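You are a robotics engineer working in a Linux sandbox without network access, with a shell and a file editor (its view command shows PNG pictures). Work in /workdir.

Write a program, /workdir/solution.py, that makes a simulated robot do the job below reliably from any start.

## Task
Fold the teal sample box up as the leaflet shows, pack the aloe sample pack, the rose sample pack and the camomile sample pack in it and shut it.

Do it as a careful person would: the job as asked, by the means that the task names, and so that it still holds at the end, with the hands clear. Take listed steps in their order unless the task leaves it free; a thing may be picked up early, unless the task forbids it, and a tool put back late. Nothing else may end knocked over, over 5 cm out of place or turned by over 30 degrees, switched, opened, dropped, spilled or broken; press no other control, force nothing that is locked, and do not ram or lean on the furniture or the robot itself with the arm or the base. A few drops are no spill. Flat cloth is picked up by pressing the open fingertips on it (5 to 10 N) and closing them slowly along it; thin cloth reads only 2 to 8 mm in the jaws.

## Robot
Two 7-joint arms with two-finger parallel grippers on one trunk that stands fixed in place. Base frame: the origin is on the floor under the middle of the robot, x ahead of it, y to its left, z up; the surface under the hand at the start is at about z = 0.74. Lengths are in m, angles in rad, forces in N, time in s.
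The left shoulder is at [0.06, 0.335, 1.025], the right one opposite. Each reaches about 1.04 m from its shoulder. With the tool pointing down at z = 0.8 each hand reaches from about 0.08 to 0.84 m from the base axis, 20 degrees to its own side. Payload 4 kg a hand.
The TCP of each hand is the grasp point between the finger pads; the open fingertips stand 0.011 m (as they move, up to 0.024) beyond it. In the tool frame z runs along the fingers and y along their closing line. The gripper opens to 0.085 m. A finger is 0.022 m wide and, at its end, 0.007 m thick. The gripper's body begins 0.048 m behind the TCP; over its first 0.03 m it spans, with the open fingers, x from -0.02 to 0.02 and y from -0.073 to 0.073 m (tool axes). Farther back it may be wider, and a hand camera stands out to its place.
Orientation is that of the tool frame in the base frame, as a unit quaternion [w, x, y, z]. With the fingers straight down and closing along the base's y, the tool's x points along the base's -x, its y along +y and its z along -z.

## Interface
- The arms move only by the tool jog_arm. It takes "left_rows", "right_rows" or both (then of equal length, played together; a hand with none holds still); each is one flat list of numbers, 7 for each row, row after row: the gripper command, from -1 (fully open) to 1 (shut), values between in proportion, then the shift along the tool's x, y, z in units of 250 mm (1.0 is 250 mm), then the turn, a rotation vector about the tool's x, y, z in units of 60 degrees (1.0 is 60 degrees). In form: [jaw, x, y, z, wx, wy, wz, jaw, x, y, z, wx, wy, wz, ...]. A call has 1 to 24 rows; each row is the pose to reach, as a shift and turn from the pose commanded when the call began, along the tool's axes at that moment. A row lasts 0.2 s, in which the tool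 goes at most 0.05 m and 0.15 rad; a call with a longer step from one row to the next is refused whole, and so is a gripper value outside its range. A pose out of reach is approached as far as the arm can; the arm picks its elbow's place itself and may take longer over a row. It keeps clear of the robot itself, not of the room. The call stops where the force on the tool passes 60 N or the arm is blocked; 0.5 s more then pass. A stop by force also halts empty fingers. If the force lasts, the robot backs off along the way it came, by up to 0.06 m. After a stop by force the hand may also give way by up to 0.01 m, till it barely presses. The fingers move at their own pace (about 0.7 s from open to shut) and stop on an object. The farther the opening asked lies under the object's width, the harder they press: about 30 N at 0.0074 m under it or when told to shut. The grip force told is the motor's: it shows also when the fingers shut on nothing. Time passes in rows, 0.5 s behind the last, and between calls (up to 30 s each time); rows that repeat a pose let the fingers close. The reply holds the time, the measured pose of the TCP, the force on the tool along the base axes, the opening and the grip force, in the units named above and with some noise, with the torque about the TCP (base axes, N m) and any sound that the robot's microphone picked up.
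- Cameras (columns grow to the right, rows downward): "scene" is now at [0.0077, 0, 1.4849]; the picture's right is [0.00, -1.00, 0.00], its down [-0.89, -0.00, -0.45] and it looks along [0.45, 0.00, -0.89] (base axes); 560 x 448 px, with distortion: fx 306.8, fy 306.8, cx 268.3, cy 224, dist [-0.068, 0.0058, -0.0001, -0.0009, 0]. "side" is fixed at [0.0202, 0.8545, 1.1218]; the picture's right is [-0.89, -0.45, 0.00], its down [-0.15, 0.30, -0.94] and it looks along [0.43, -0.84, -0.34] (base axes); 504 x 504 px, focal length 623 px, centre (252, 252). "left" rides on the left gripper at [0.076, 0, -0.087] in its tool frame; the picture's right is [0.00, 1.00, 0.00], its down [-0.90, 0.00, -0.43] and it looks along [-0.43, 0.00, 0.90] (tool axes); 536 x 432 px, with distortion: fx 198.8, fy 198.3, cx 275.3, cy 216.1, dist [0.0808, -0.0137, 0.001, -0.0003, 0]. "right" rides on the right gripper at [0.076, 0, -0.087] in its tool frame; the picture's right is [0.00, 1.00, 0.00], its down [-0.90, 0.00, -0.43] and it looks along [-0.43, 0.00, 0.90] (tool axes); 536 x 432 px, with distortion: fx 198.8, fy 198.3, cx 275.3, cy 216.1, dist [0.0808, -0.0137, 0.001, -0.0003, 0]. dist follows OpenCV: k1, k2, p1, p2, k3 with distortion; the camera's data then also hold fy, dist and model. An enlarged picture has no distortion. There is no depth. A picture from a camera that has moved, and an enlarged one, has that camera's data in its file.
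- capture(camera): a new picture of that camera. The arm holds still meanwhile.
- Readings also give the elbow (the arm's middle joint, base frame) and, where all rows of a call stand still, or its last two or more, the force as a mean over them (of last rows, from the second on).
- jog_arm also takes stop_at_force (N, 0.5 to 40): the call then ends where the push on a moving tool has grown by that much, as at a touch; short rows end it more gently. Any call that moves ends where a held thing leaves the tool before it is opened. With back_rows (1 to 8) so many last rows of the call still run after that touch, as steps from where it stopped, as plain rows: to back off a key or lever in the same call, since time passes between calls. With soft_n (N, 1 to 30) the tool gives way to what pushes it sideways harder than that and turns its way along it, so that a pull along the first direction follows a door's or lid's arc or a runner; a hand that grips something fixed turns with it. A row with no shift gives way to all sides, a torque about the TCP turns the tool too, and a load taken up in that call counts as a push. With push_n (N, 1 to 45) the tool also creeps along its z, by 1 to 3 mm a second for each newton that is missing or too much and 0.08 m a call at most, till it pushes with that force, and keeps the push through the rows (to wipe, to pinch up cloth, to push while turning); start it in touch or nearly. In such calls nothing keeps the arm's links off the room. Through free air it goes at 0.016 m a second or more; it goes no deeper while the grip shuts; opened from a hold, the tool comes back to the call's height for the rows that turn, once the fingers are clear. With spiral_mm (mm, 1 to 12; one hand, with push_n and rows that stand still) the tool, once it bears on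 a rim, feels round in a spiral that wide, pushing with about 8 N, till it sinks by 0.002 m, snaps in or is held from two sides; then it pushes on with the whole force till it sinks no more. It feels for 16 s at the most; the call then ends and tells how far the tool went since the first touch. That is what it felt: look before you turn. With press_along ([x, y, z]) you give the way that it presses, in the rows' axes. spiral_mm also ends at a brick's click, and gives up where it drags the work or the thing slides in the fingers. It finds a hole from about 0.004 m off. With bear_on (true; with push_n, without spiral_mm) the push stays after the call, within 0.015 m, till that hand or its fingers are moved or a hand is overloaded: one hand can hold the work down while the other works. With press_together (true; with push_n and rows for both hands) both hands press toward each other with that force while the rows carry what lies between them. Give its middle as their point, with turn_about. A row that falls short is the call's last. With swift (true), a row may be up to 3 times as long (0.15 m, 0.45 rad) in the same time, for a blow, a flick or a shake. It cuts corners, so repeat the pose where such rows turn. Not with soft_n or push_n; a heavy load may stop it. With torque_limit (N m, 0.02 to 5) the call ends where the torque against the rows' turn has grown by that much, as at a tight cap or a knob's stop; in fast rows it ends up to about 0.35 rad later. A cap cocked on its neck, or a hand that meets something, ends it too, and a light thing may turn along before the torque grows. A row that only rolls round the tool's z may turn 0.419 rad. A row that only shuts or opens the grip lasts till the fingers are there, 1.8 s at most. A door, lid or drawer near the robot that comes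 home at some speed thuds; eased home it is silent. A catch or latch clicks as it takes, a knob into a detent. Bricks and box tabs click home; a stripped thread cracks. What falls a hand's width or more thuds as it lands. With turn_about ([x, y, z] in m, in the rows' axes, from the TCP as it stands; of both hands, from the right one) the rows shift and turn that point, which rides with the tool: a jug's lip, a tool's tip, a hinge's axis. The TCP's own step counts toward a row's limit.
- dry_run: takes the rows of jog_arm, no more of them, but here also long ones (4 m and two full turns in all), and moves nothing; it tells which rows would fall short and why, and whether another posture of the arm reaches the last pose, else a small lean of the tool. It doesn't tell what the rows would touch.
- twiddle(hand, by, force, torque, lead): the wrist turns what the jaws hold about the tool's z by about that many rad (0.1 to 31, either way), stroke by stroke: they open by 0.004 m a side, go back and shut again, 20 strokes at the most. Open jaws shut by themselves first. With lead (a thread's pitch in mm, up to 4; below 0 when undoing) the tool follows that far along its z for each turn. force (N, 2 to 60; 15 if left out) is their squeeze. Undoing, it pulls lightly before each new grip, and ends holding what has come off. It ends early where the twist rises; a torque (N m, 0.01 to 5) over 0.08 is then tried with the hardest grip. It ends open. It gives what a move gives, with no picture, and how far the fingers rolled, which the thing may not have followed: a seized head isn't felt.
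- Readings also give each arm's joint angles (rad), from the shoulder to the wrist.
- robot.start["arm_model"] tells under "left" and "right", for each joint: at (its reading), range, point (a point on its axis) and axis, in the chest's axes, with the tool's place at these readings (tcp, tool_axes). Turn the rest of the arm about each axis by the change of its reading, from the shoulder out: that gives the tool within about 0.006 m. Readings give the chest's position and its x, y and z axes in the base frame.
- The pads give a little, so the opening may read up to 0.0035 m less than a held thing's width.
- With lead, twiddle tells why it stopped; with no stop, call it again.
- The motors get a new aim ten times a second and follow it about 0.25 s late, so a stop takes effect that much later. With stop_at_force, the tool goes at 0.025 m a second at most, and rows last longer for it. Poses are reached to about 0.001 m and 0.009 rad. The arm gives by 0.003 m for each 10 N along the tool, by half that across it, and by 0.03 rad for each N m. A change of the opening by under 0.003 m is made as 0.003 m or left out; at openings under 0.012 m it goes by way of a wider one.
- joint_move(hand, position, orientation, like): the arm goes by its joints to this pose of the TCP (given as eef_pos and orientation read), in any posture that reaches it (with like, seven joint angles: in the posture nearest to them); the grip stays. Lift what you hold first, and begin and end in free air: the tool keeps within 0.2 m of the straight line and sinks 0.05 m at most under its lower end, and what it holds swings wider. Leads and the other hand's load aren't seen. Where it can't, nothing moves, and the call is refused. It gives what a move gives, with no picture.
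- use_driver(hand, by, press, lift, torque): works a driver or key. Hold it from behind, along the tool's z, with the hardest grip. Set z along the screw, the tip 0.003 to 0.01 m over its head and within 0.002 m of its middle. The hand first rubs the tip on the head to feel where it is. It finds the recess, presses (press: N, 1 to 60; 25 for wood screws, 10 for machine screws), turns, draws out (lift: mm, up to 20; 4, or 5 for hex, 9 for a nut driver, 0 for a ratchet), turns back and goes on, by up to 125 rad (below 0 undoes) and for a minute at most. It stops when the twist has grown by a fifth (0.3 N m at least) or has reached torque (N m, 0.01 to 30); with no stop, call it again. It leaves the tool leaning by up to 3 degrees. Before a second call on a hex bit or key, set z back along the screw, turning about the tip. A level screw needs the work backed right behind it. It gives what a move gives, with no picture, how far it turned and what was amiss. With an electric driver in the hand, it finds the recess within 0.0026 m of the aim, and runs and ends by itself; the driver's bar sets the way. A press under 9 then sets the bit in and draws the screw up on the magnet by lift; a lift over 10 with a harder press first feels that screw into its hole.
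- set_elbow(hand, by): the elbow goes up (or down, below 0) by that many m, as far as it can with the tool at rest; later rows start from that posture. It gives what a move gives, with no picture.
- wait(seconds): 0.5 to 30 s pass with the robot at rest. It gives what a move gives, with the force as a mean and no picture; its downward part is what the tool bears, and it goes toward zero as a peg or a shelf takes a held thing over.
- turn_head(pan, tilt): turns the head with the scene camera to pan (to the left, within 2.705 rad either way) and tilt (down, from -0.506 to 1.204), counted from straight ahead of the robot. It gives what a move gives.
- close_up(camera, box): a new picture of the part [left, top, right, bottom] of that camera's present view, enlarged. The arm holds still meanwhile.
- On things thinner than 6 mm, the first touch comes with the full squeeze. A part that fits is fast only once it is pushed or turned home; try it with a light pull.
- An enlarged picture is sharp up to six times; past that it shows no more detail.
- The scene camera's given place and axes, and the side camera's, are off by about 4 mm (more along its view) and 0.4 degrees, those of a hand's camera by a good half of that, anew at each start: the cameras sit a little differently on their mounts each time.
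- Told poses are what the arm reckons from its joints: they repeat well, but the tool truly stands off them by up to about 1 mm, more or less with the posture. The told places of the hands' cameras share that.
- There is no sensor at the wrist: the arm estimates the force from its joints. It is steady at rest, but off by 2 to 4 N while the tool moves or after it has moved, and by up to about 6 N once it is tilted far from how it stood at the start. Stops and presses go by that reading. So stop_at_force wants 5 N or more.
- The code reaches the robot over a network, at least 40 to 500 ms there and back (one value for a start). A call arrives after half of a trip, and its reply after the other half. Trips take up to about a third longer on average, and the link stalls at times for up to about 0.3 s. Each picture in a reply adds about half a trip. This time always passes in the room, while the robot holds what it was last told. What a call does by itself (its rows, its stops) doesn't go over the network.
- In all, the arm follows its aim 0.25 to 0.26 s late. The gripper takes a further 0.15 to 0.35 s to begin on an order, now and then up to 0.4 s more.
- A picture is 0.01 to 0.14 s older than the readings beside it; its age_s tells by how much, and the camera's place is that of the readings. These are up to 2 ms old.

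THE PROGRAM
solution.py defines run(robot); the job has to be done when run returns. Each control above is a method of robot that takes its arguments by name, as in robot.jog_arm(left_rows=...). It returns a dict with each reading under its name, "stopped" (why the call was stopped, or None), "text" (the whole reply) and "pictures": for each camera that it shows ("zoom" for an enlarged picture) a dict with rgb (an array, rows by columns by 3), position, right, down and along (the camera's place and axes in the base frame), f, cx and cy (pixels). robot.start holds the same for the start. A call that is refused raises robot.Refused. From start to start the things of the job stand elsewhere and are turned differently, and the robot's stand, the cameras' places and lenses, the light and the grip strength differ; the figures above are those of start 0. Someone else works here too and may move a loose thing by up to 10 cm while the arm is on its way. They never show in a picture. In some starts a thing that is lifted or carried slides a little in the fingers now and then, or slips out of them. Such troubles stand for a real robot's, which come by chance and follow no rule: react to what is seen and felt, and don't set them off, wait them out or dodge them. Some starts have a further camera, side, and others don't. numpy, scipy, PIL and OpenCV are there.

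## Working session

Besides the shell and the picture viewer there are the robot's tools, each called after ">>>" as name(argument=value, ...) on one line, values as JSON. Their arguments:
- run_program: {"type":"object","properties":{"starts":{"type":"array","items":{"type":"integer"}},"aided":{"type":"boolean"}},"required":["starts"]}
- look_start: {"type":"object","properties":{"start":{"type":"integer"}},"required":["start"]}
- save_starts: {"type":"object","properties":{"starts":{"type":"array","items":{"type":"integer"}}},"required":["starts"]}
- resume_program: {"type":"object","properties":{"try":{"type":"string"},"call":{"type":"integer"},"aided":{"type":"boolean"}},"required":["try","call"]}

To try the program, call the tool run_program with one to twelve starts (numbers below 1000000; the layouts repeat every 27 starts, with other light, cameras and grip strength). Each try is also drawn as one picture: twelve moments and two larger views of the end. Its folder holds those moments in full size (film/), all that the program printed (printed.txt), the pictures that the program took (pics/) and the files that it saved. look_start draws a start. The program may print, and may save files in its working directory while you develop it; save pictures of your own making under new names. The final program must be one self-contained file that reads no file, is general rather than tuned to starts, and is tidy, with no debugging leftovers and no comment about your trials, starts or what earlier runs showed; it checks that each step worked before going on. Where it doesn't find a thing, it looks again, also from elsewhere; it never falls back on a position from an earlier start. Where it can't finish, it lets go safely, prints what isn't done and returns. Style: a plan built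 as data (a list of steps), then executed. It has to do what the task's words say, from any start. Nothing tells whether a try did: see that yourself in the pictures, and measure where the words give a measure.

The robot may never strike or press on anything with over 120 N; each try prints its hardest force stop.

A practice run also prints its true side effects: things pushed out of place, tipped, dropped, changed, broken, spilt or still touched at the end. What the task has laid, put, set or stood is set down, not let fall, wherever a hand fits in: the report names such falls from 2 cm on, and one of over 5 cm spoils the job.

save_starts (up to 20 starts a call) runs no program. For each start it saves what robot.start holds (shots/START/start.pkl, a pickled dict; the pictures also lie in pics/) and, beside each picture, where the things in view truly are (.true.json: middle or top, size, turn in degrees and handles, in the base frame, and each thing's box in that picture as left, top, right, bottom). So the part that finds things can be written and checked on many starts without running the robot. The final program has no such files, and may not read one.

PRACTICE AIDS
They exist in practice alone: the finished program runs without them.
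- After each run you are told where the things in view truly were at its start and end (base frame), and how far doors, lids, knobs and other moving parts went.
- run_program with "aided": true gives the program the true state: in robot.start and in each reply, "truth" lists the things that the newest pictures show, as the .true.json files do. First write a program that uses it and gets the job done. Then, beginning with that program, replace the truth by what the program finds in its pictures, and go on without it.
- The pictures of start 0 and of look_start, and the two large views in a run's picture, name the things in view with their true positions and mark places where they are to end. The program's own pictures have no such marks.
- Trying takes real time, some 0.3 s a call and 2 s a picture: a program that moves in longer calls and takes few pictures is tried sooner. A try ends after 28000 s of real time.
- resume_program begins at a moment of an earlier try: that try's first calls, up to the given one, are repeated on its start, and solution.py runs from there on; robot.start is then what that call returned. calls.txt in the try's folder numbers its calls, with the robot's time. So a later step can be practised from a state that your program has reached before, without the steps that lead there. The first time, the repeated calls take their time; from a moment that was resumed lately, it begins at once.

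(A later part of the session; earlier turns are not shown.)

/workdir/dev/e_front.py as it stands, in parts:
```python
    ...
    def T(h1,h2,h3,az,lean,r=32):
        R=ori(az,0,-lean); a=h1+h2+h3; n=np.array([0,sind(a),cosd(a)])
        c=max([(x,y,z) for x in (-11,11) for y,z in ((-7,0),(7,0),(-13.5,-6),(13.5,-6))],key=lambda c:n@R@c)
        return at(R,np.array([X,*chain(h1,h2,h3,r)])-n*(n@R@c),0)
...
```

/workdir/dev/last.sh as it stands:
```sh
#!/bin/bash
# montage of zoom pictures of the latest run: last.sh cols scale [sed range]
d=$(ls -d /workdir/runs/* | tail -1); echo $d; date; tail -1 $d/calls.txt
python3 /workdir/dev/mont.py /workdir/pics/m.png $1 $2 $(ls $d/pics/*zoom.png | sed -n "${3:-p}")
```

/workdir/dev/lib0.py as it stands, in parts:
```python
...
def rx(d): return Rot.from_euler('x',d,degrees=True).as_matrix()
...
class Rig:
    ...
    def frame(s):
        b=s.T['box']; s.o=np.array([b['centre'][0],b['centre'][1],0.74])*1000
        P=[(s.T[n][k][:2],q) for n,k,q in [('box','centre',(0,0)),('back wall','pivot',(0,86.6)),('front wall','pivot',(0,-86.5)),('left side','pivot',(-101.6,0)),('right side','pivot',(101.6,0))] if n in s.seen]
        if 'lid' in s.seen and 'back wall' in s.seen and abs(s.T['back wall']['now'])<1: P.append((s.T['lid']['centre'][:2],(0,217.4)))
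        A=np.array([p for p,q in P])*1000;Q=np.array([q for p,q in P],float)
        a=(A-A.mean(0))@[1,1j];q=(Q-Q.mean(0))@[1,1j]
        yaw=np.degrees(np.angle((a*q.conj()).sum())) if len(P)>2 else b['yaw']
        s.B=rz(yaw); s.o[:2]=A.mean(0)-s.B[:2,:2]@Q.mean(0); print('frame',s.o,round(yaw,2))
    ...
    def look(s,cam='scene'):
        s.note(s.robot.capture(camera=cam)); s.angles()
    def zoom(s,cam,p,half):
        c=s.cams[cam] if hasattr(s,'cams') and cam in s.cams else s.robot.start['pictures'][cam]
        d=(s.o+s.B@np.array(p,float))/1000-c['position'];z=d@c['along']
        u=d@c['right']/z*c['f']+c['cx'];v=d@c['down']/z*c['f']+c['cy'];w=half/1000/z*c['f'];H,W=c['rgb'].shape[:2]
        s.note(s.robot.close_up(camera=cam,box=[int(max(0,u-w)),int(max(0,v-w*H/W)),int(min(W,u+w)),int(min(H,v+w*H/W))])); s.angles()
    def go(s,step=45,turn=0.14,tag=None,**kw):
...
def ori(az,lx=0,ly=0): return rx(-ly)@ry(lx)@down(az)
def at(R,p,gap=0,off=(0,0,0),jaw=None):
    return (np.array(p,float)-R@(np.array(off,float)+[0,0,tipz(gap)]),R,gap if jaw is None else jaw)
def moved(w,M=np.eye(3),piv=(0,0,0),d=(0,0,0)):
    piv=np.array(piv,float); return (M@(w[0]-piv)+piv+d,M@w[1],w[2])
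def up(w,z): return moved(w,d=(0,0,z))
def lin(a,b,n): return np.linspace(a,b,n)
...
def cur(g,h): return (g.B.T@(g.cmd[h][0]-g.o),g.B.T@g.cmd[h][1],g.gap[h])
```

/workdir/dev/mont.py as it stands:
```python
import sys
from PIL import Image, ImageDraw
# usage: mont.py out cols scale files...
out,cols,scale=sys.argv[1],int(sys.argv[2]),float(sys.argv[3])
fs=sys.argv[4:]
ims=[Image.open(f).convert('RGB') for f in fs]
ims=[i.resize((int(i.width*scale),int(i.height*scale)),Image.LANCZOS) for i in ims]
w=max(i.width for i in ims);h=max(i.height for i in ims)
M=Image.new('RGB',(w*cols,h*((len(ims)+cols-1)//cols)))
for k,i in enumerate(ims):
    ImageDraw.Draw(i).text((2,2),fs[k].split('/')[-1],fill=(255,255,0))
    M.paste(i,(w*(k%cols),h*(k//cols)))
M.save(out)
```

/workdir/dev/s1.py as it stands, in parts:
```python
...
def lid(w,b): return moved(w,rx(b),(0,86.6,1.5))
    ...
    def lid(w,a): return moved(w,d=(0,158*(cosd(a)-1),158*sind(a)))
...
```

View /workdir/pics/m.png

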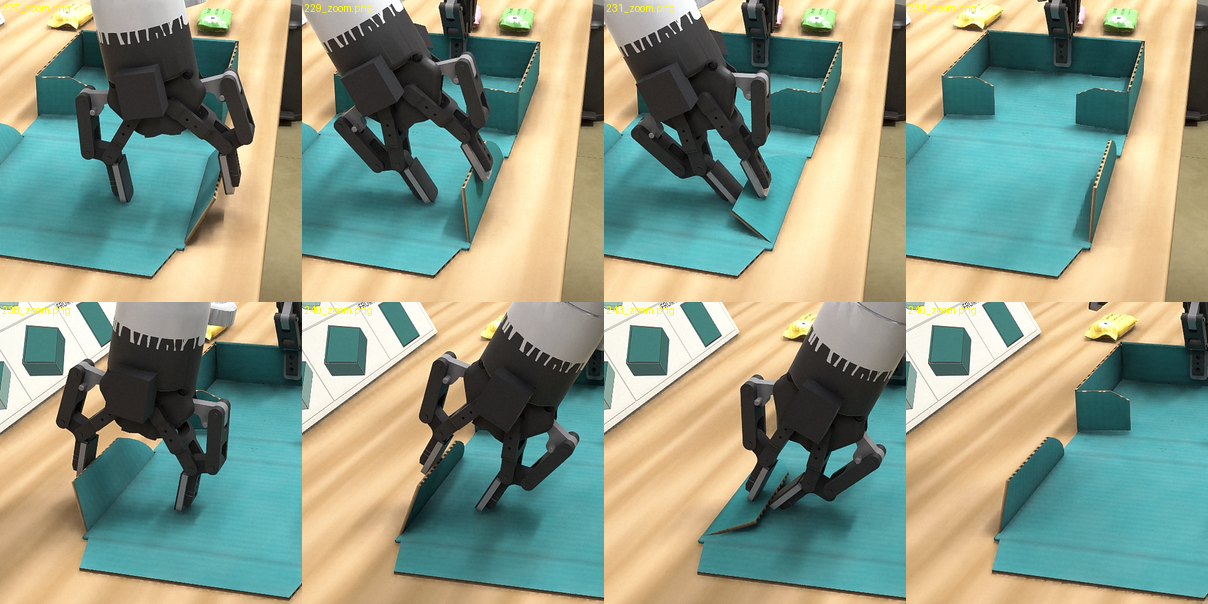

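```bash
cd /workdir
cat >> dev/s1.py <<'EOF'
def s_flap(g):
    G=cur(g,'right'); R=ori(0,0,90)
    def P(w,a): return moved(w,rx(a),(0,-88,0))
    g.go(right=[P(G,a) for a in lin(0,16,5)],left=[at(ori(0,0,30),(0,330,250),85)],tag='pitch'); g.look()
    g.go(left=[P(lid(at(R,(0,375,1.5),85),-3),16)]); g.go(left=[P(lid(at(R,(0,316,1.5),3,jaw=85),-3),16)],step=15)
    W=at(R,(0,316,1.5),3,jaw=0)
    g.go(left=[P(lid(W,-3),16)]*3,tag='flap')
    g.go(right=[P(G,a) for a in lin(16,0,10)],left=[P(lid(W,b),a) for a,b in zip(lin(16,0,10),lin(-3,45,10))],tag='45')
    g.go(left=[lid(W,b) for b in lin(45,98,10)]+[lid(W,98)]*10,tag='up'); g.look()
    def F(A,b): return lid(moved(W,rx(A),(0,298.8,1.5)),b)
    g.go(left=[F(A,b) for A,b in zip(lin(0,95,14),lin(98,30,14))]+[F(95,30)]*3,tag='fold'); g.zoom('side',(0,100,100),250)
    g.go(left=[F(A,36) for A in lin(90,48,6)]); c=cur(g,'left'); g.go(left=[(*c[:2],40)]*2+[moved((*c[:2],40),d=-60*c[1][:,2])]); g.zoom('side',(0,100,100),250); g.look()
    g.go(left=[at(ori(0,0,45),(0,380,230))])
    c=cur(g,'right'); g.go(right=[(*c[:2],40)]*2+[up((*c[:2],85),150)]); g.look(); g.frame()
def s_pack(g,name,az,xy,push):
    t=g.T[name+' sample pack']; p=g.B.T@(np.array(t['centre'])*1000-g.o); a=(t['yaw']-np.degrees(np.arctan2(g.B[1,0],g.B[0,0])))%180
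    R=ori(a); G=at(R,(p[0],p[1],4),50,jaw=75)
    g.go(right=[up(G,100),up(G,30)]); g.go(right=[G],step=10)
    for jw in (56,52,48,44): g.go(right=[(*G[:2],jw)]*2,tag=f"jaw{jw}"); print(g.r['right_grip_force'])
    G=(*G[:2],44); g.go(right=[up(G,80)],step=20,tag='lifted'); g.zoom('side',(p[0],p[1],90),80)
    D=at(ori(az),(*xy,7),50,jaw=44)
    g.go(right=[up(D,77)]); g.go(right=[up(D,20),D],step=10,tag='down'); g.go(right=[(*D[:2],60)]*2+[up((*D[:2],60),70)])
    if push:
        d=np.array(push,float); u=d/np.linalg.norm(d); s=np.array(xy)-u*55; e=np.array(xy)+d-u*(26+13)
        g.go(right=[at(ori(az),(*s,77)),at(ori(az),(*s,60)),at(ori(az),(*s,8))],step=20); g.go(right=[at(ori(az),(*e,8))],step=8,tag='pushed'); g.go(right=[at(ori(az),(*(e-5*u),8)),at(ori(az),(*(e-5*u),90))])
    g.look(); t=g.T[name+' sample pack']; print(g.B.T@(np.array(t['centre'])*1000-g.o),t['yaw'],t['tilt'])
EOF
cat > dev/e1.py <<'EOF'
def run(robot):
    QUIET.extend(['front','side','inner','top','ear'])
    g=Rig(robot); g.frame(); g.gap['right']=0
    s_flap(g); s_pack(g,'camomile',90,(25,0),(35,0)); s_pack(g,'aloe',0,(-28,0),(0,-38)); s_pack(g,'rose',0,(-28,40),None)
    g.go(right=[at(ori(0,0,-45),(0,-160,120))]); g.zoom('scene',(0,50,30),200)
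EOF
cat dev/lib0.py dev/s1.py dev/e1.py > solution.py
```

```text
(no output)
```

>>> resume_program(try="027_start26", call=201, aided=true)

```text
start 26: the program crashed; ended at 432 s after 35 calls; force stops 0; side effects: none; picture: runs/028_start26/film.png
truly, at the start (base frame, m): teal sample box middle [0.484, 0.105, 0.741], turned 2.0 degrees; aloe sample pack middle [0.409, -0.161, 0.752], turned -88.0 degrees; teal sample box inside top [0.484, 0.107, 0.743], turned 2.0 degrees; rose sample pack middle [0.492, -0.164, 0.752], turned -82.0 degrees; camomile sample pack middle [0.632, -0.136, 0.752], turned -95.0 degrees; teal sample box inner wall middle [0.488, -0.061, 0.741], turned to -0.0 degrees (shut 90.0, open 0.0); teal sample box wall top middle [0.488, -0.034, 0.741], turned to -0.0 degrees (shut 90.0, open 0.0); teal sample box back wall middle [0.481, 0.216, 0.741], turned to -0.0 degrees (shut 90.0, open 0.0); teal sample box right back ear middle [0.606, 0.219, 0.741], turned to 0.0 degrees (shut 90.0, open 0.0); teal sample box front wall middle [0.487, -0.006, 0.741], turned to -0.0 degrees (shut 90.0, open 0.0); teal sample box right side middle [0.61, 0.109, 0.741], turned to 0.0 degrees (shut 90.0, open 0.0); teal sample box lid middle [0.478, 0.322, 0.741], turned to 0.0 degrees (shut 90.0, open 0.0); teal sample box right front ear middle [0.613, -0.004, 0.741], turned to -0.0 degrees (shut 90.0, open 0.0); teal sample box left back ear middle [0.355, 0.212, 0.741], turned to 0.0 degrees (shut 90.0, open 0.0); teal sample box right lid wing middle [0.593, 0.329, 0.741], turned to 0.0 degrees (shut 90.0, open 0.0); teal sample box left side middle [0.358, 0.102, 0.741], turned to 0.0 degrees (shut 90.0, open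 0.0)
truly, at the end (base frame, m): teal sample box middle [0.453, 0.149, 0.741], turned 1.0 degrees; aloe sample pack middle [0.409, -0.161, 0.752], turned -88.0 degrees; teal sample box inside top [0.453, 0.151, 0.743], turned 1.0 degrees; rose sample pack middle [0.492, -0.164, 0.752], turned -82.0 degrees; camomile sample pack middle [0.51, 0.151, 0.754]; teal sample box wall top middle [0.454, 0.065, 0.791], turned to 85.9 degrees (shut 90.0, open 0.0); teal sample box inner wall middle [0.454, 0.069, 0.767], turned to 93.3 degrees (shut 90.0, open 0.0); teal sample box right side middle [0.555, 0.15, 0.766], turned to 89.0 degrees (shut 90.0, open 0.0); teal sample box front wall middle [0.454, 0.062, 0.766], turned to 89.4 degrees (shut 90.0, open 0.0); teal sample box right back ear middle [0.526, 0.229, 0.766], turned to 98.5 degrees (shut 90.0, open 0.0); teal sample box right front ear middle [0.527, 0.067, 0.767], turned to 89.6 degrees (shut 90.0, open 0.0); teal sample box back wall middle [0.451, 0.256, 0.756], turned to 35.6 degrees (shut 90.0, open 0.0); teal sample box left side middle [0.351, 0.147, 0.766], turned to 89.6 degrees (shut 90.0, open 0.0); teal sample box left back ear middle [0.377, 0.227, 0.766], turned to 98.3 degrees (shut 90.0, open 0.0); teal sample box lid flap middle [0.449, 0.411, 0.884], turned to 48.7 degrees (shut 90.0, open 0.0); teal sample box lid middle [0.45, 0.342, 0.817], turned to -0.3 degrees (shut 90.0, open 0.0)
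truly, parts that move: teal sample box inner wall turns from 90 (shut) to 0 (open) degrees: -0 at the start, -0 to 94.4 on the way, 93.3 at the end; teal sample box wall top turns from 90 (shut) to 0 (open) degrees: -0 at the start, -0 to 86.3 on the way, 85.9 at the end; teal sample box back wall turns from 90 (shut) to 0 (open) degrees: -0 at the start, -0 to 90 on the way, 35.6 at the end; teal sample box right back ear turns from 90 (shut) to 0 (open) degrees: 0 at the start, 0 to 98.6 on the way, 98.5 at the end; teal sample box front wall turns from 90 (shut) to 0 (open) degrees: -0 at the start, -0 to 89.7 on the way, 89.4 at the end; teal sample box right side turns from 90 (shut) to 0 (open) degrees: 0 at the start, 0 to 89 on the way, 89 at the end; teal sample box lid turns from 90 (shut) to 0 (open) degrees: 0 at the start, -2.2 to 10.4 on the way, -0.3 at the end; teal sample box right front ear turns from 90 (shut) to 0 (open) degrees: -0 at the start, -0 to 89.6 on the way, 89.6 at the end
0 16
flap t 379.2 | l [  0.  326.3 106.6] F[ 0.9 -4.3  2. ] g2.8 | r [ -0.5 -93.9  38.1] F[ 0.5 -0.   1.6] g9.2 
45 t 382.0 | l [  0.1 266.6 180.7] F[ 1.4 -2.2 -0.4] g2.8 | r [ -1.2 -82.9  39.1] F[-0.3 -0.4  1.1] g9.2 
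up t 386.9 | l [  0.5  51.4 253.1] F[-2.7  1.7  3.4] g2.8 | r [ -0.6 -82.8  38.9] F[ 0.3 -0.3  0.4] g9.2 
    {'lid flap': -2, 'lid': 10, 'left lid wing': 90, 'right lid wing': 95, 'back wall': 90} [0.6 0.6 2. ] 1.0 0
fold t 391.5 | l [  0.2 247.4 141.3] F[-3.2  4.9  2.8] g3.2 | r [ -0.7 -82.9  38.9] F[ 1.1 -1.   2.1] g9.6 
    {'lid flap': 95, 'left lid wing': 90, 'right lid wing': 95} [0.6 0.6 2. ] 1.0 0
    {'lid flap': 49, 'right lid wing': 95} [0.6 0.6 2. ] 1.0 0
    {'lid flap': 49, 'right lid wing': 95} [0.6 0.6 2. ] 1.0 0
    {'lid flap': 49, 'back wall': 36} [ 0.6 -0.4  1. ] 1.0 0
frame [452.6 148.8 740. ] 0.91
jaw56 t 410.1 | l [ -0.4 397.7 246.7] F[ 0.9 -2.7  0.7] g0.0 | r [ 174.4 -287.6   24.5] F[0.4 0.7 1.8] g56.0 
0.0
jaw52 t 411.4 | l [ -0.4 397.7 246.7] F[ 0.9 -2.7  0.7] g0.0 | r [ 174.4 -287.6   24.4] F[0.4 0.7 1.4] g52.0 
0.0
jaw48 t 413.2 | l [ -0.4 397.7 246.7] F[ 0.9 -2.7  0.7] g0.0 | r [ 174.4 -287.6   24.6] F[0.  0.9 1.9] g48.4 
0.9
jaw44 t 414.9 | l [ -0.4 397.7 246.7] F[ 0.8 -2.7  0.7] g0.0 | r [ 174.4 -287.6   25. ] F[0.1 0.6 2.5] g44.4 
3.7
lifted t 416.5 | l [ -0.3 397.7 246.7] F[ 0.8 -2.6  0.6] g0.0 | r [ 174.5 -287.6  104.2] F[-1.1 -0.5  0.2] g44.4 
    {'lid flap': 49, 'left lid wing': 90, 'right lid wing': 95} [0.4 0.2 1. ] 1.0 0
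down t 422.9 | l [ -0.4 397.7 246.7] F[ 1.5 -2.7  0.9] g0.0 | r [26.1 -0.4 28.9] F[ 0.2 -0.8  2.7] g44.4 
pushed t 430.1 | l [ -0.4 397.7 246.8] F[ 1.  -2.3  1.1] g0.0 | r [21.   0.1 31.7] F[-0.3 -0.2 -0.4] g0.0 
    {'back wall': 36, 'lid flap': 49} [0.4 0.2 1. ] 1.0 0
Traceback (most recent call last):
  File "solution.py", line 281, in run
    s_flap(g); s_pack(g,'camomile',90,(25,0),(35,0)); s_pack(g,'aloe',0,(-28,0),(0,-38)); s_pack(g,'rose',0,(-28,40),None)
               ~~~~~~^^^^^^^^^^^^^^^^^^^^^^^^^^^^^^^
  File "solution.py", line 277, in s_pack
    g.look(); t=g.T[name+' sample pack']; print(g.B.T@(np.array(t['centre'])*1000-g.o),t['yaw'],t['tilt'])
                                                                                       ~^^^^^^^
KeyError: 'yaw'
```

```bash
cd /workdir && dev/last.sh 3 0.7; head -14 runs/028*/printed.txt | cut -c1-200
```

```text
/workdir/runs/028_start26
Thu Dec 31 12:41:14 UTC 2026
236 431.9 s capture
frame [452.4 149.4 740. ] 0.9
pitch t 372.8 | l [  0.2 335.5 259.7] F[-0.  -2.9  0.3] g85.2 | r [ -0.7 -94.   38.2] F[ 0.2 -0.  -0.2] g9.2 
    {} [ 0.5 -3.4 25. ] 1.0 16
flap t 379.2 | l [  0.  326.3 106.6] F[ 0.9 -4.3  2. ] g2.8 | r [ -0.5 -93.9  38.1] F[ 0.5 -0.   1.6] g9.2 
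45 t 382.0 | l [  0.1 266.6 180.7] F[ 1.4 -2.2 -0.4] g2.8 | r [ -1.2 -82.9  39.1] F[-0.3 -0.4  1.1] g9.2 
up t 386.9 | l [  0.5  51.4 253.1] F[-2.7  1.7  3.4] g2.8 | r [ -0.6 -82.8  38.9] F[ 0.3 -0.3  0.4] g9.2 
    {'lid flap': -2, 'lid': 10, 'left lid wing': 90, 'right lid wing': 95, 'back wall': 90} [0.6 0.6 2. ] 1.0 0
fold t 391.5 | l [  0.2 247.4 141.3] F[-3.2  4.9  2.8] g3.2 | r [ -0.7 -82.9  38.9] F[ 1.1 -1.   2.1] g9.6 
    {'lid flap': 95, 'left lid wing': 90, 'right lid wing': 95} [0.6 0.6 2. ] 1.0 0
    {'lid flap': 49, 'right lid wing': 95} [0.6 0.6 2. ] 1.0 0
    {'lid flap': 49, 'right lid wing': 95} [0.6 0.6 2. ] 1.0 0
    {'lid flap': 49, 'back wall': 36} [ 0.6 -0.4  1. ] 1.0 0
frame [452.6 148.8 740. ] 0.91
jaw56 t 410.1 | l [ -0.4 397.7 246.7] F[ 0.9 -2.7  0.7] g0.0 | r [ 174.4 -287.6   24.5] F[0.4 0.7 1.8] g56.0 
```

View /workdir/pics/m.png

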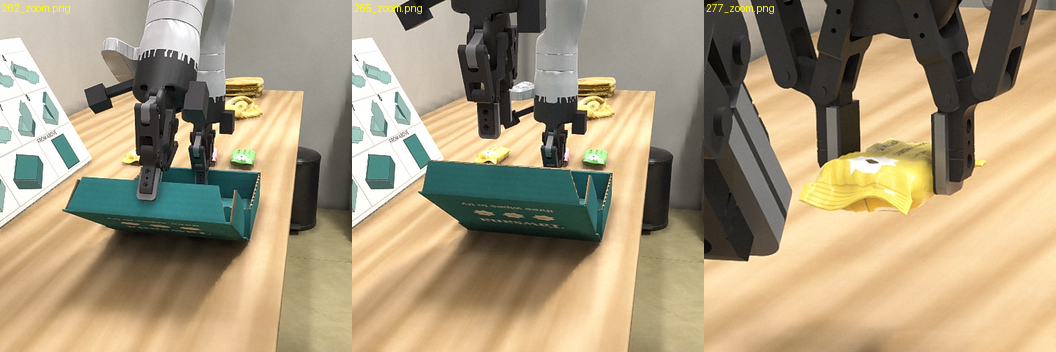

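```bash
cd /workdir && cat dev/lib0.py
```

```text
import numpy as np
from scipy.spatial.transform import Rotation as Rot
np.set_printoptions(precision=1,suppress=True,linewidth=200)
HANDS=("left","right"); QUIET=[]
def rz(d): return Rot.from_euler('z',d,degrees=True).as_matrix()
def rx(d): return Rot.from_euler('x',d,degrees=True).as_matrix()
def ry(d): return Rot.from_euler('y',d,degrees=True).as_matrix()
def down(az): return rz(az)@np.diag([1.,-1,-1])
def jawcmd(mm): return float(np.clip(1-2*mm/85,-1,1))
class Rig:
    def __init__(s,robot):
        s.robot=robot; s.r=dict(robot.start); s.T={}; s.cams={}; s.note(robot.start)
        if 'arm_model' not in robot.start or robot.start.get('clock',1)>0: s.note(robot.wait(seconds=0.5)); s.note(robot.capture(camera='side')); s.note(robot.capture(camera='scene'))
        s.cmd={h:s.meas(h) for h in HANDS}; s.gap={h:(85 if s.r[h+'_finger_gap']>0.08 else 0 if s.r[h+'_finger_gap']<0.004 else s.r[h+'_finger_gap']*1000) for h in HANDS}
        s.o=np.zeros(3); s.B=np.eye(3)
    def note(s,r):
        s.r.update(r)
        s.seen=[]; s.cams.update(r.get('pictures') or {})
        for t in r.get('truth') or []:
            n=t['name'].replace('teal sample box','').strip() or 'box'; s.T[n]=t; s.seen.append(n)
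        return r
    def frame(s):
        b=s.T['box']; s.o=np.array([b['centre'][0],b['centre'][1],0.74])*1000
        P=[(s.T[n][k][:2],q) for n,k,q in [('box','centre',(0,0)),('back wall','pivot',(0,86.6)),('front wall','pivot',(0,-86.5)),('left side','pivot',(-101.6,0)),('right side','pivot',(101.6,0))] if n in s.seen]
        if 'lid' in s.seen and 'back wall' in s.seen and abs(s.T['back wall']['now'])<1: P.append((s.T['lid']['centre'][:2],(0,217.4)))
        A=np.array([p for p,q in P])*1000;Q=np.array([q for p,q in P],float)
        a=(A-A.mean(0))@[1,1j];q=(Q-Q.mean(0))@[1,1j]
        yaw=np.degrees(np.angle((a*q.conj()).sum())) if len(P)>2 else b['yaw']
        s.B=rz(yaw); s.o[:2]=A.mean(0)-s.B[:2,:2]@Q.mean(0); print('frame',s.o,round(yaw,2))
    def meas(s,h):
        w,x,y,z=s.r[h+'_orientation']
        return np.array(s.r[h+'_eef_pos'])*1000,Rot.from_quat([x,y,z,w]).as_matrix()
    def loc(s,h): return s.B.T@(s.meas(h)[0]-s.o)
    def force(s,h): return s.B.T@np.array(s.r[h+'_ft_force'])
    def show(s,tag=''):
        print(tag,'t',s.r['clock'],'|',' | '.join(f"{h[0]} {s.loc(h)} F{s.force(h)} g{s.r[h+'_finger_gap']*1000:.1f}" for h in HANDS),s.r.get('stopped') or '')
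    def angles(s): print('   ',{n:round(s.T[n]['now']) for n in s.seen if 'now' in s.T[n] and abs(s.T[n]['now'])>1.5 and not any(k in n for k in QUIET)},*((s.B.T@(np.array(s.T['box']['centre'])*1000-s.o),s.T['box']['yaw'],s.T['box']['tilt']) if 'box' in s.seen else ()))
    def look(s,cam='scene'):
        s.note(s.robot.capture(camera=cam)); s.angles()
    def zoom(s,cam,p,half):
        c=s.cams[cam] if hasattr(s,'cams') and cam in s.cams else s.robot.start['pictures'][cam]
        d=(s.o+s.B@np.array(p,float))/1000-c['position'];z=d@c['along']
        u=d@c['right']/z*c['f']+c['cx'];v=d@c['down']/z*c['f']+c['cy'];w=half/1000/z*c['f'];H,W=c['rgb'].shape[:2]
        s.note(s.robot.close_up(camera=cam,box=[int(max(0,u-w)),int(max(0,v-w*H/W)),int(min(W,u+w)),int(min(H,v+w*H/W))])); s.angles()
    def go(s,step=45,turn=0.14,tag=None,**kw):
        ways={h:kw.pop(h) for h in HANDS if h in kw}
        n=max(len(w) for w in ways.values()); tr={h:[] for h in ways}; cur={h:(*s.cmd[h],s.gap[h]) for h in ways}
        for i in range(n):
            nx={}
            for h,w in ways.items():
                p,R,g=w[min(i,len(w)-1)]; nx[h]=(s.o+s.B@np.array(p,float),s.B@R,g)
            rv={h:Rot.from_matrix(cur[h][1].T@nx[h][1]).as_rotvec() for h in ways}
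            m=int(np.ceil(max([1e-6]+[max(np.linalg.norm(nx[h][0]-cur[h][0])/step,np.linalg.norm(rv[h])/turn) for h in ways])))
            for h in ways:
                for k in range(1,m+1):
                    tr[h].append((cur[h][0]+(nx[h][0]-cur[h][0])*k/m,cur[h][1]@Rot.from_rotvec(rv[h]*k/m).as_matrix(),nx[h][2]))
            cur=nx
        N=len(next(iter(tr.values())))
        a=0
        while a<N:
            args={}
            for h in ways:
                p0,R0=s.cmd[h];rows=[]
                for p,R,g in tr[h][a:a+20]:
                    rows+=[jawcmd(g),*(R0.T@(p-p0)/250),*(Rot.from_matrix(R0.T@R).as_rotvec()/np.radians(60))]
                args[h+'_rows']=[float(x) for x in rows]; s.cmd[h]=(p,R); s.gap[h]=g
            r=s.note(s.robot.jog_arm(**args,**kw))
            ex=[l for l in r['text'].split('\n') if not l.startswith(('clock','left_','right_','left joints','right joints','chest','head'))]
            if ex: print('   >>',ex)
            if 'out of reach' in r['text']: s.show('short'); raise RuntimeError('short')
            if r['stopped']:
                for h in ways: s.cmd[h]=s.meas(h)
                if 'left the tool' not in r['stopped']: break
                k=a+int(r['stopped'].split('row ')[1].split()[0].strip(':'))-1
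                return s.go(step,turn,tag,**{h:[(s.B.T@(p-s.o),s.B.T@R,gp) for p,R,gp in tr[h][k:]] for h in ways},**kw)
            a+=20
        if tag is not None or r['stopped']: s.show(tag)
        return r
    def jmove(s,h,p,R,like=None):
        x,y,z,w=Rot.from_matrix(s.B@R).as_quat()
        kw={} if like is None else {'like':[float(v) for v in like]}
        r=s.note(s.robot.joint_move(hand=h,position=((s.o+s.B@np.array(p,float))/1000).tolist(),orientation=[w,x,y,z],**kw))
        s.cmd[h]=s.meas(h); return r
def tipz(gap):
    y=gap/2+6.6+0.9-13.2
    return np.sqrt(57.5**2-y*y)-np.sqrt(57.5**2-5.7**2)+23.8
def sind(a): return np.sin(np.radians(a))
def cosd(a): return np.cos(np.radians(a))

class Arm:
    def __init__(s,start,h):
        m=start['arm_model'][h]; s.at=np.array(m['at']); s.lim=np.array(m['range']); s.pt=np.array(m['point'])*1000; s.ax=np.array(m['axis']); s.ax/=np.linalg.norm(s.ax,axis=1)[:,None]
        s.tcp=np.array(m['tcp'])*1000; s.R=np.array(m['tool_axes']).T; s.base=np.array(start['chest position'])*1000; s.side=1 if h=='left' else -1
    def fk(s,q):
        Rs=Rot.from_rotvec(s.ax*(np.array(q)-s.at)[:,None]).as_matrix(); R=np.eye(3); t=s.base.copy(); P=[];A=[]
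        for i in range(7):
            P.append(R@s.pt[i]+t);A.append(R@s.ax[i]); R=R@Rs[i]; t=P[-1]-R@s.pt[i]
        return R@s.tcp+t,R@s.R,np.array(P),np.array(A)
    def ik(s,p,R,q0,swivel=25):
        q=np.array(q0,float)
        for it in range(80):
            t,Rt,P,A=s.fk(q); w=p-R[:,2]*np.linalg.norm(t-P[5]); d=w-P[1]; d/=np.linalg.norm(d)
            n=np.cross([0,0,1],d); n/=np.linalg.norm(n); up=np.cross(d,n); n=n*s.side*cosd(swivel)-up*sind(swivel)
            e=np.r_[p-t,300*Rot.from_matrix(R@Rt.T).as_rotvec(),-(P[3]-P[1])@n]
            J=np.vstack([np.cross(A,t-P).T,300*A.T,np.r_[np.cross(A[:3],P[3]-P[:3])@n,0,0,0,0]])
            dq=np.linalg.solve(J.T@J+200*np.eye(7),J.T@e); q+=dq/max(1,np.abs(dq).max()/0.3)
            if np.abs(e).max()<0.3: break
        q=(q+np.pi)%(2*np.pi)-np.pi
        return q,np.abs(e[:6]).max()
def place(g,h,p,R,swivel=25):
    if not hasattr(g,'arms'): g.arms={k:Arm(MODEL,k) for k in HANDS}
    q,e=g.arms[h].ik(g.o+g.B@np.array(p,float),g.B@R,[0.2,0.8,-0.6,1.5,0.5,1.0,0],swivel)
    r=g.jmove(h,p,R,q)
    dq=np.abs(np.array(g.r[h+'_joint angles'])-q).max()
    if dq>0.1 or e>1 or r['stopped']: print('place',h,e,q.round(2).tolist(),g.r[h+'_joint angles'],r['stopped'])
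MODEL={'arm_model': {'left': {'at': [0.06475, 0.3084, -0.54297, 1.44618, 0.15917, 1.43047, 2.5323], 'range': [[-3.05433, 3.05433], [-2.19911, 2.19911], [-3.05433, 3.05433], [0.03491, 2.53073], [-3.05433, 3.05433], [-2.04204, 2.04204], [-3.05433, 3.05433]], 'point': [[0.06, 0.33, -0.1284], [0.0603, 0.3354, 0.0], [0.1245, 0.3376, 0.2005], [0.1847, 0.3282, 0.4019], [0.3505, 0.2049, 0.3739], [0.4365, 0.1447, 0.3591], [0.4364, 0.1446, 0.1916]], 'axis': [[0.0, 0.0, -1.0], [0.0648, 0.9979, 0.0], [0.3029, -0.0197, 0.9528], [0.5468, 0.8225, -0.1569], [0.8122, -0.5665, -0.1394], [0.5721, 0.8202, 0.0001], [0.0004, -0.0002, -1.0]], 'slides': [False, False, False, False, False, False, False], 'tcp': [0.4365, 0.1445, 0.0496], 'tool_axes': [[-1.0, -0.0003, -0.0004], [-0.0003, 1.0, -0.0002], [0.0004, -0.0002, -1.0]]}, 'right': {'at': [0.73007, 0.48974, 1.25035, 1.5235, -0.46688, 1.46259, -2.6049], 'range': [[-3.05433, 3.05433], [-2.19911, 2.19911], [-3.05433, 3.05433], [0.03491, 2.53073], [-3.05433, 3.05433], [-2.04204, 2.04204], [-3.05433, 3.05433]], 'point': [[0.06, -0.33, -0.1284], [0.0636, -0.334, 0.0], [0.1416, -0.2728, 0.1857], [0.2179, -0.2017, 0.3685], [0.3989, -0.3022, 0.3435], [0.4897, -0.3557, 0.3322], [0.4901, -0.3555, 0.1648]], 'axis': [[0.0, 0.0, 1.0], [-0.667, 0.7451, 0.0], [-0.3504, -0.3137, -0.8825], [0.4139, 0.7934, -0.4464], [-0.8558, 0.5063, 0.1063], [0.5093, 0.8606, 0.0012], [-0.002, -0.0002, 1.0]], 'slides': [False, False, False, False, False, False, False], 'tcp': [0.4904, -0.3554, 0.0227], 'tool_axes': [[-1.0, -0.0024, -0.002], [-0.0024, 1.0, 0.0002], [0.002, 0.0002, -1.0]]}}, 'chest position': [-0.0001, 0.0001, 1.0248]}
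def ori(az,lx=0,ly=0): return rx(-ly)@ry(lx)@down(az)
def at(R,p,gap=0,off=(0,0,0),jaw=None):
    return (np.array(p,float)-R@(np.array(off,float)+[0,0,tipz(gap)]),R,gap if jaw is None else jaw)
def moved(w,M=np.eye(3),piv=(0,0,0),d=(0,0,0)):
    piv=np.array(piv,float); return (M@(w[0]-piv)+piv+d,M@w[1],w[2])
def up(w,z): return moved(w,d=(0,0,z))
def lin(a,b,n): return np.linspace(a,b,n)
def hold(g,h,R,x,y,press=13,z=3):
    zz=z+abs(R[2,0])*11+abs(R[2,1])*7
    g.go(**{h:[at(R,(x,y,90)),at(R,(x,y,zz+6))]}); g.go(**{h:[at(R,(x,y,zz-press))]},step=6,tag='hold')
def cur(g,h): return (g.B.T@(g.cmd[h][0]-g.o),g.B.T@g.cmd[h][1],g.gap[h])
```

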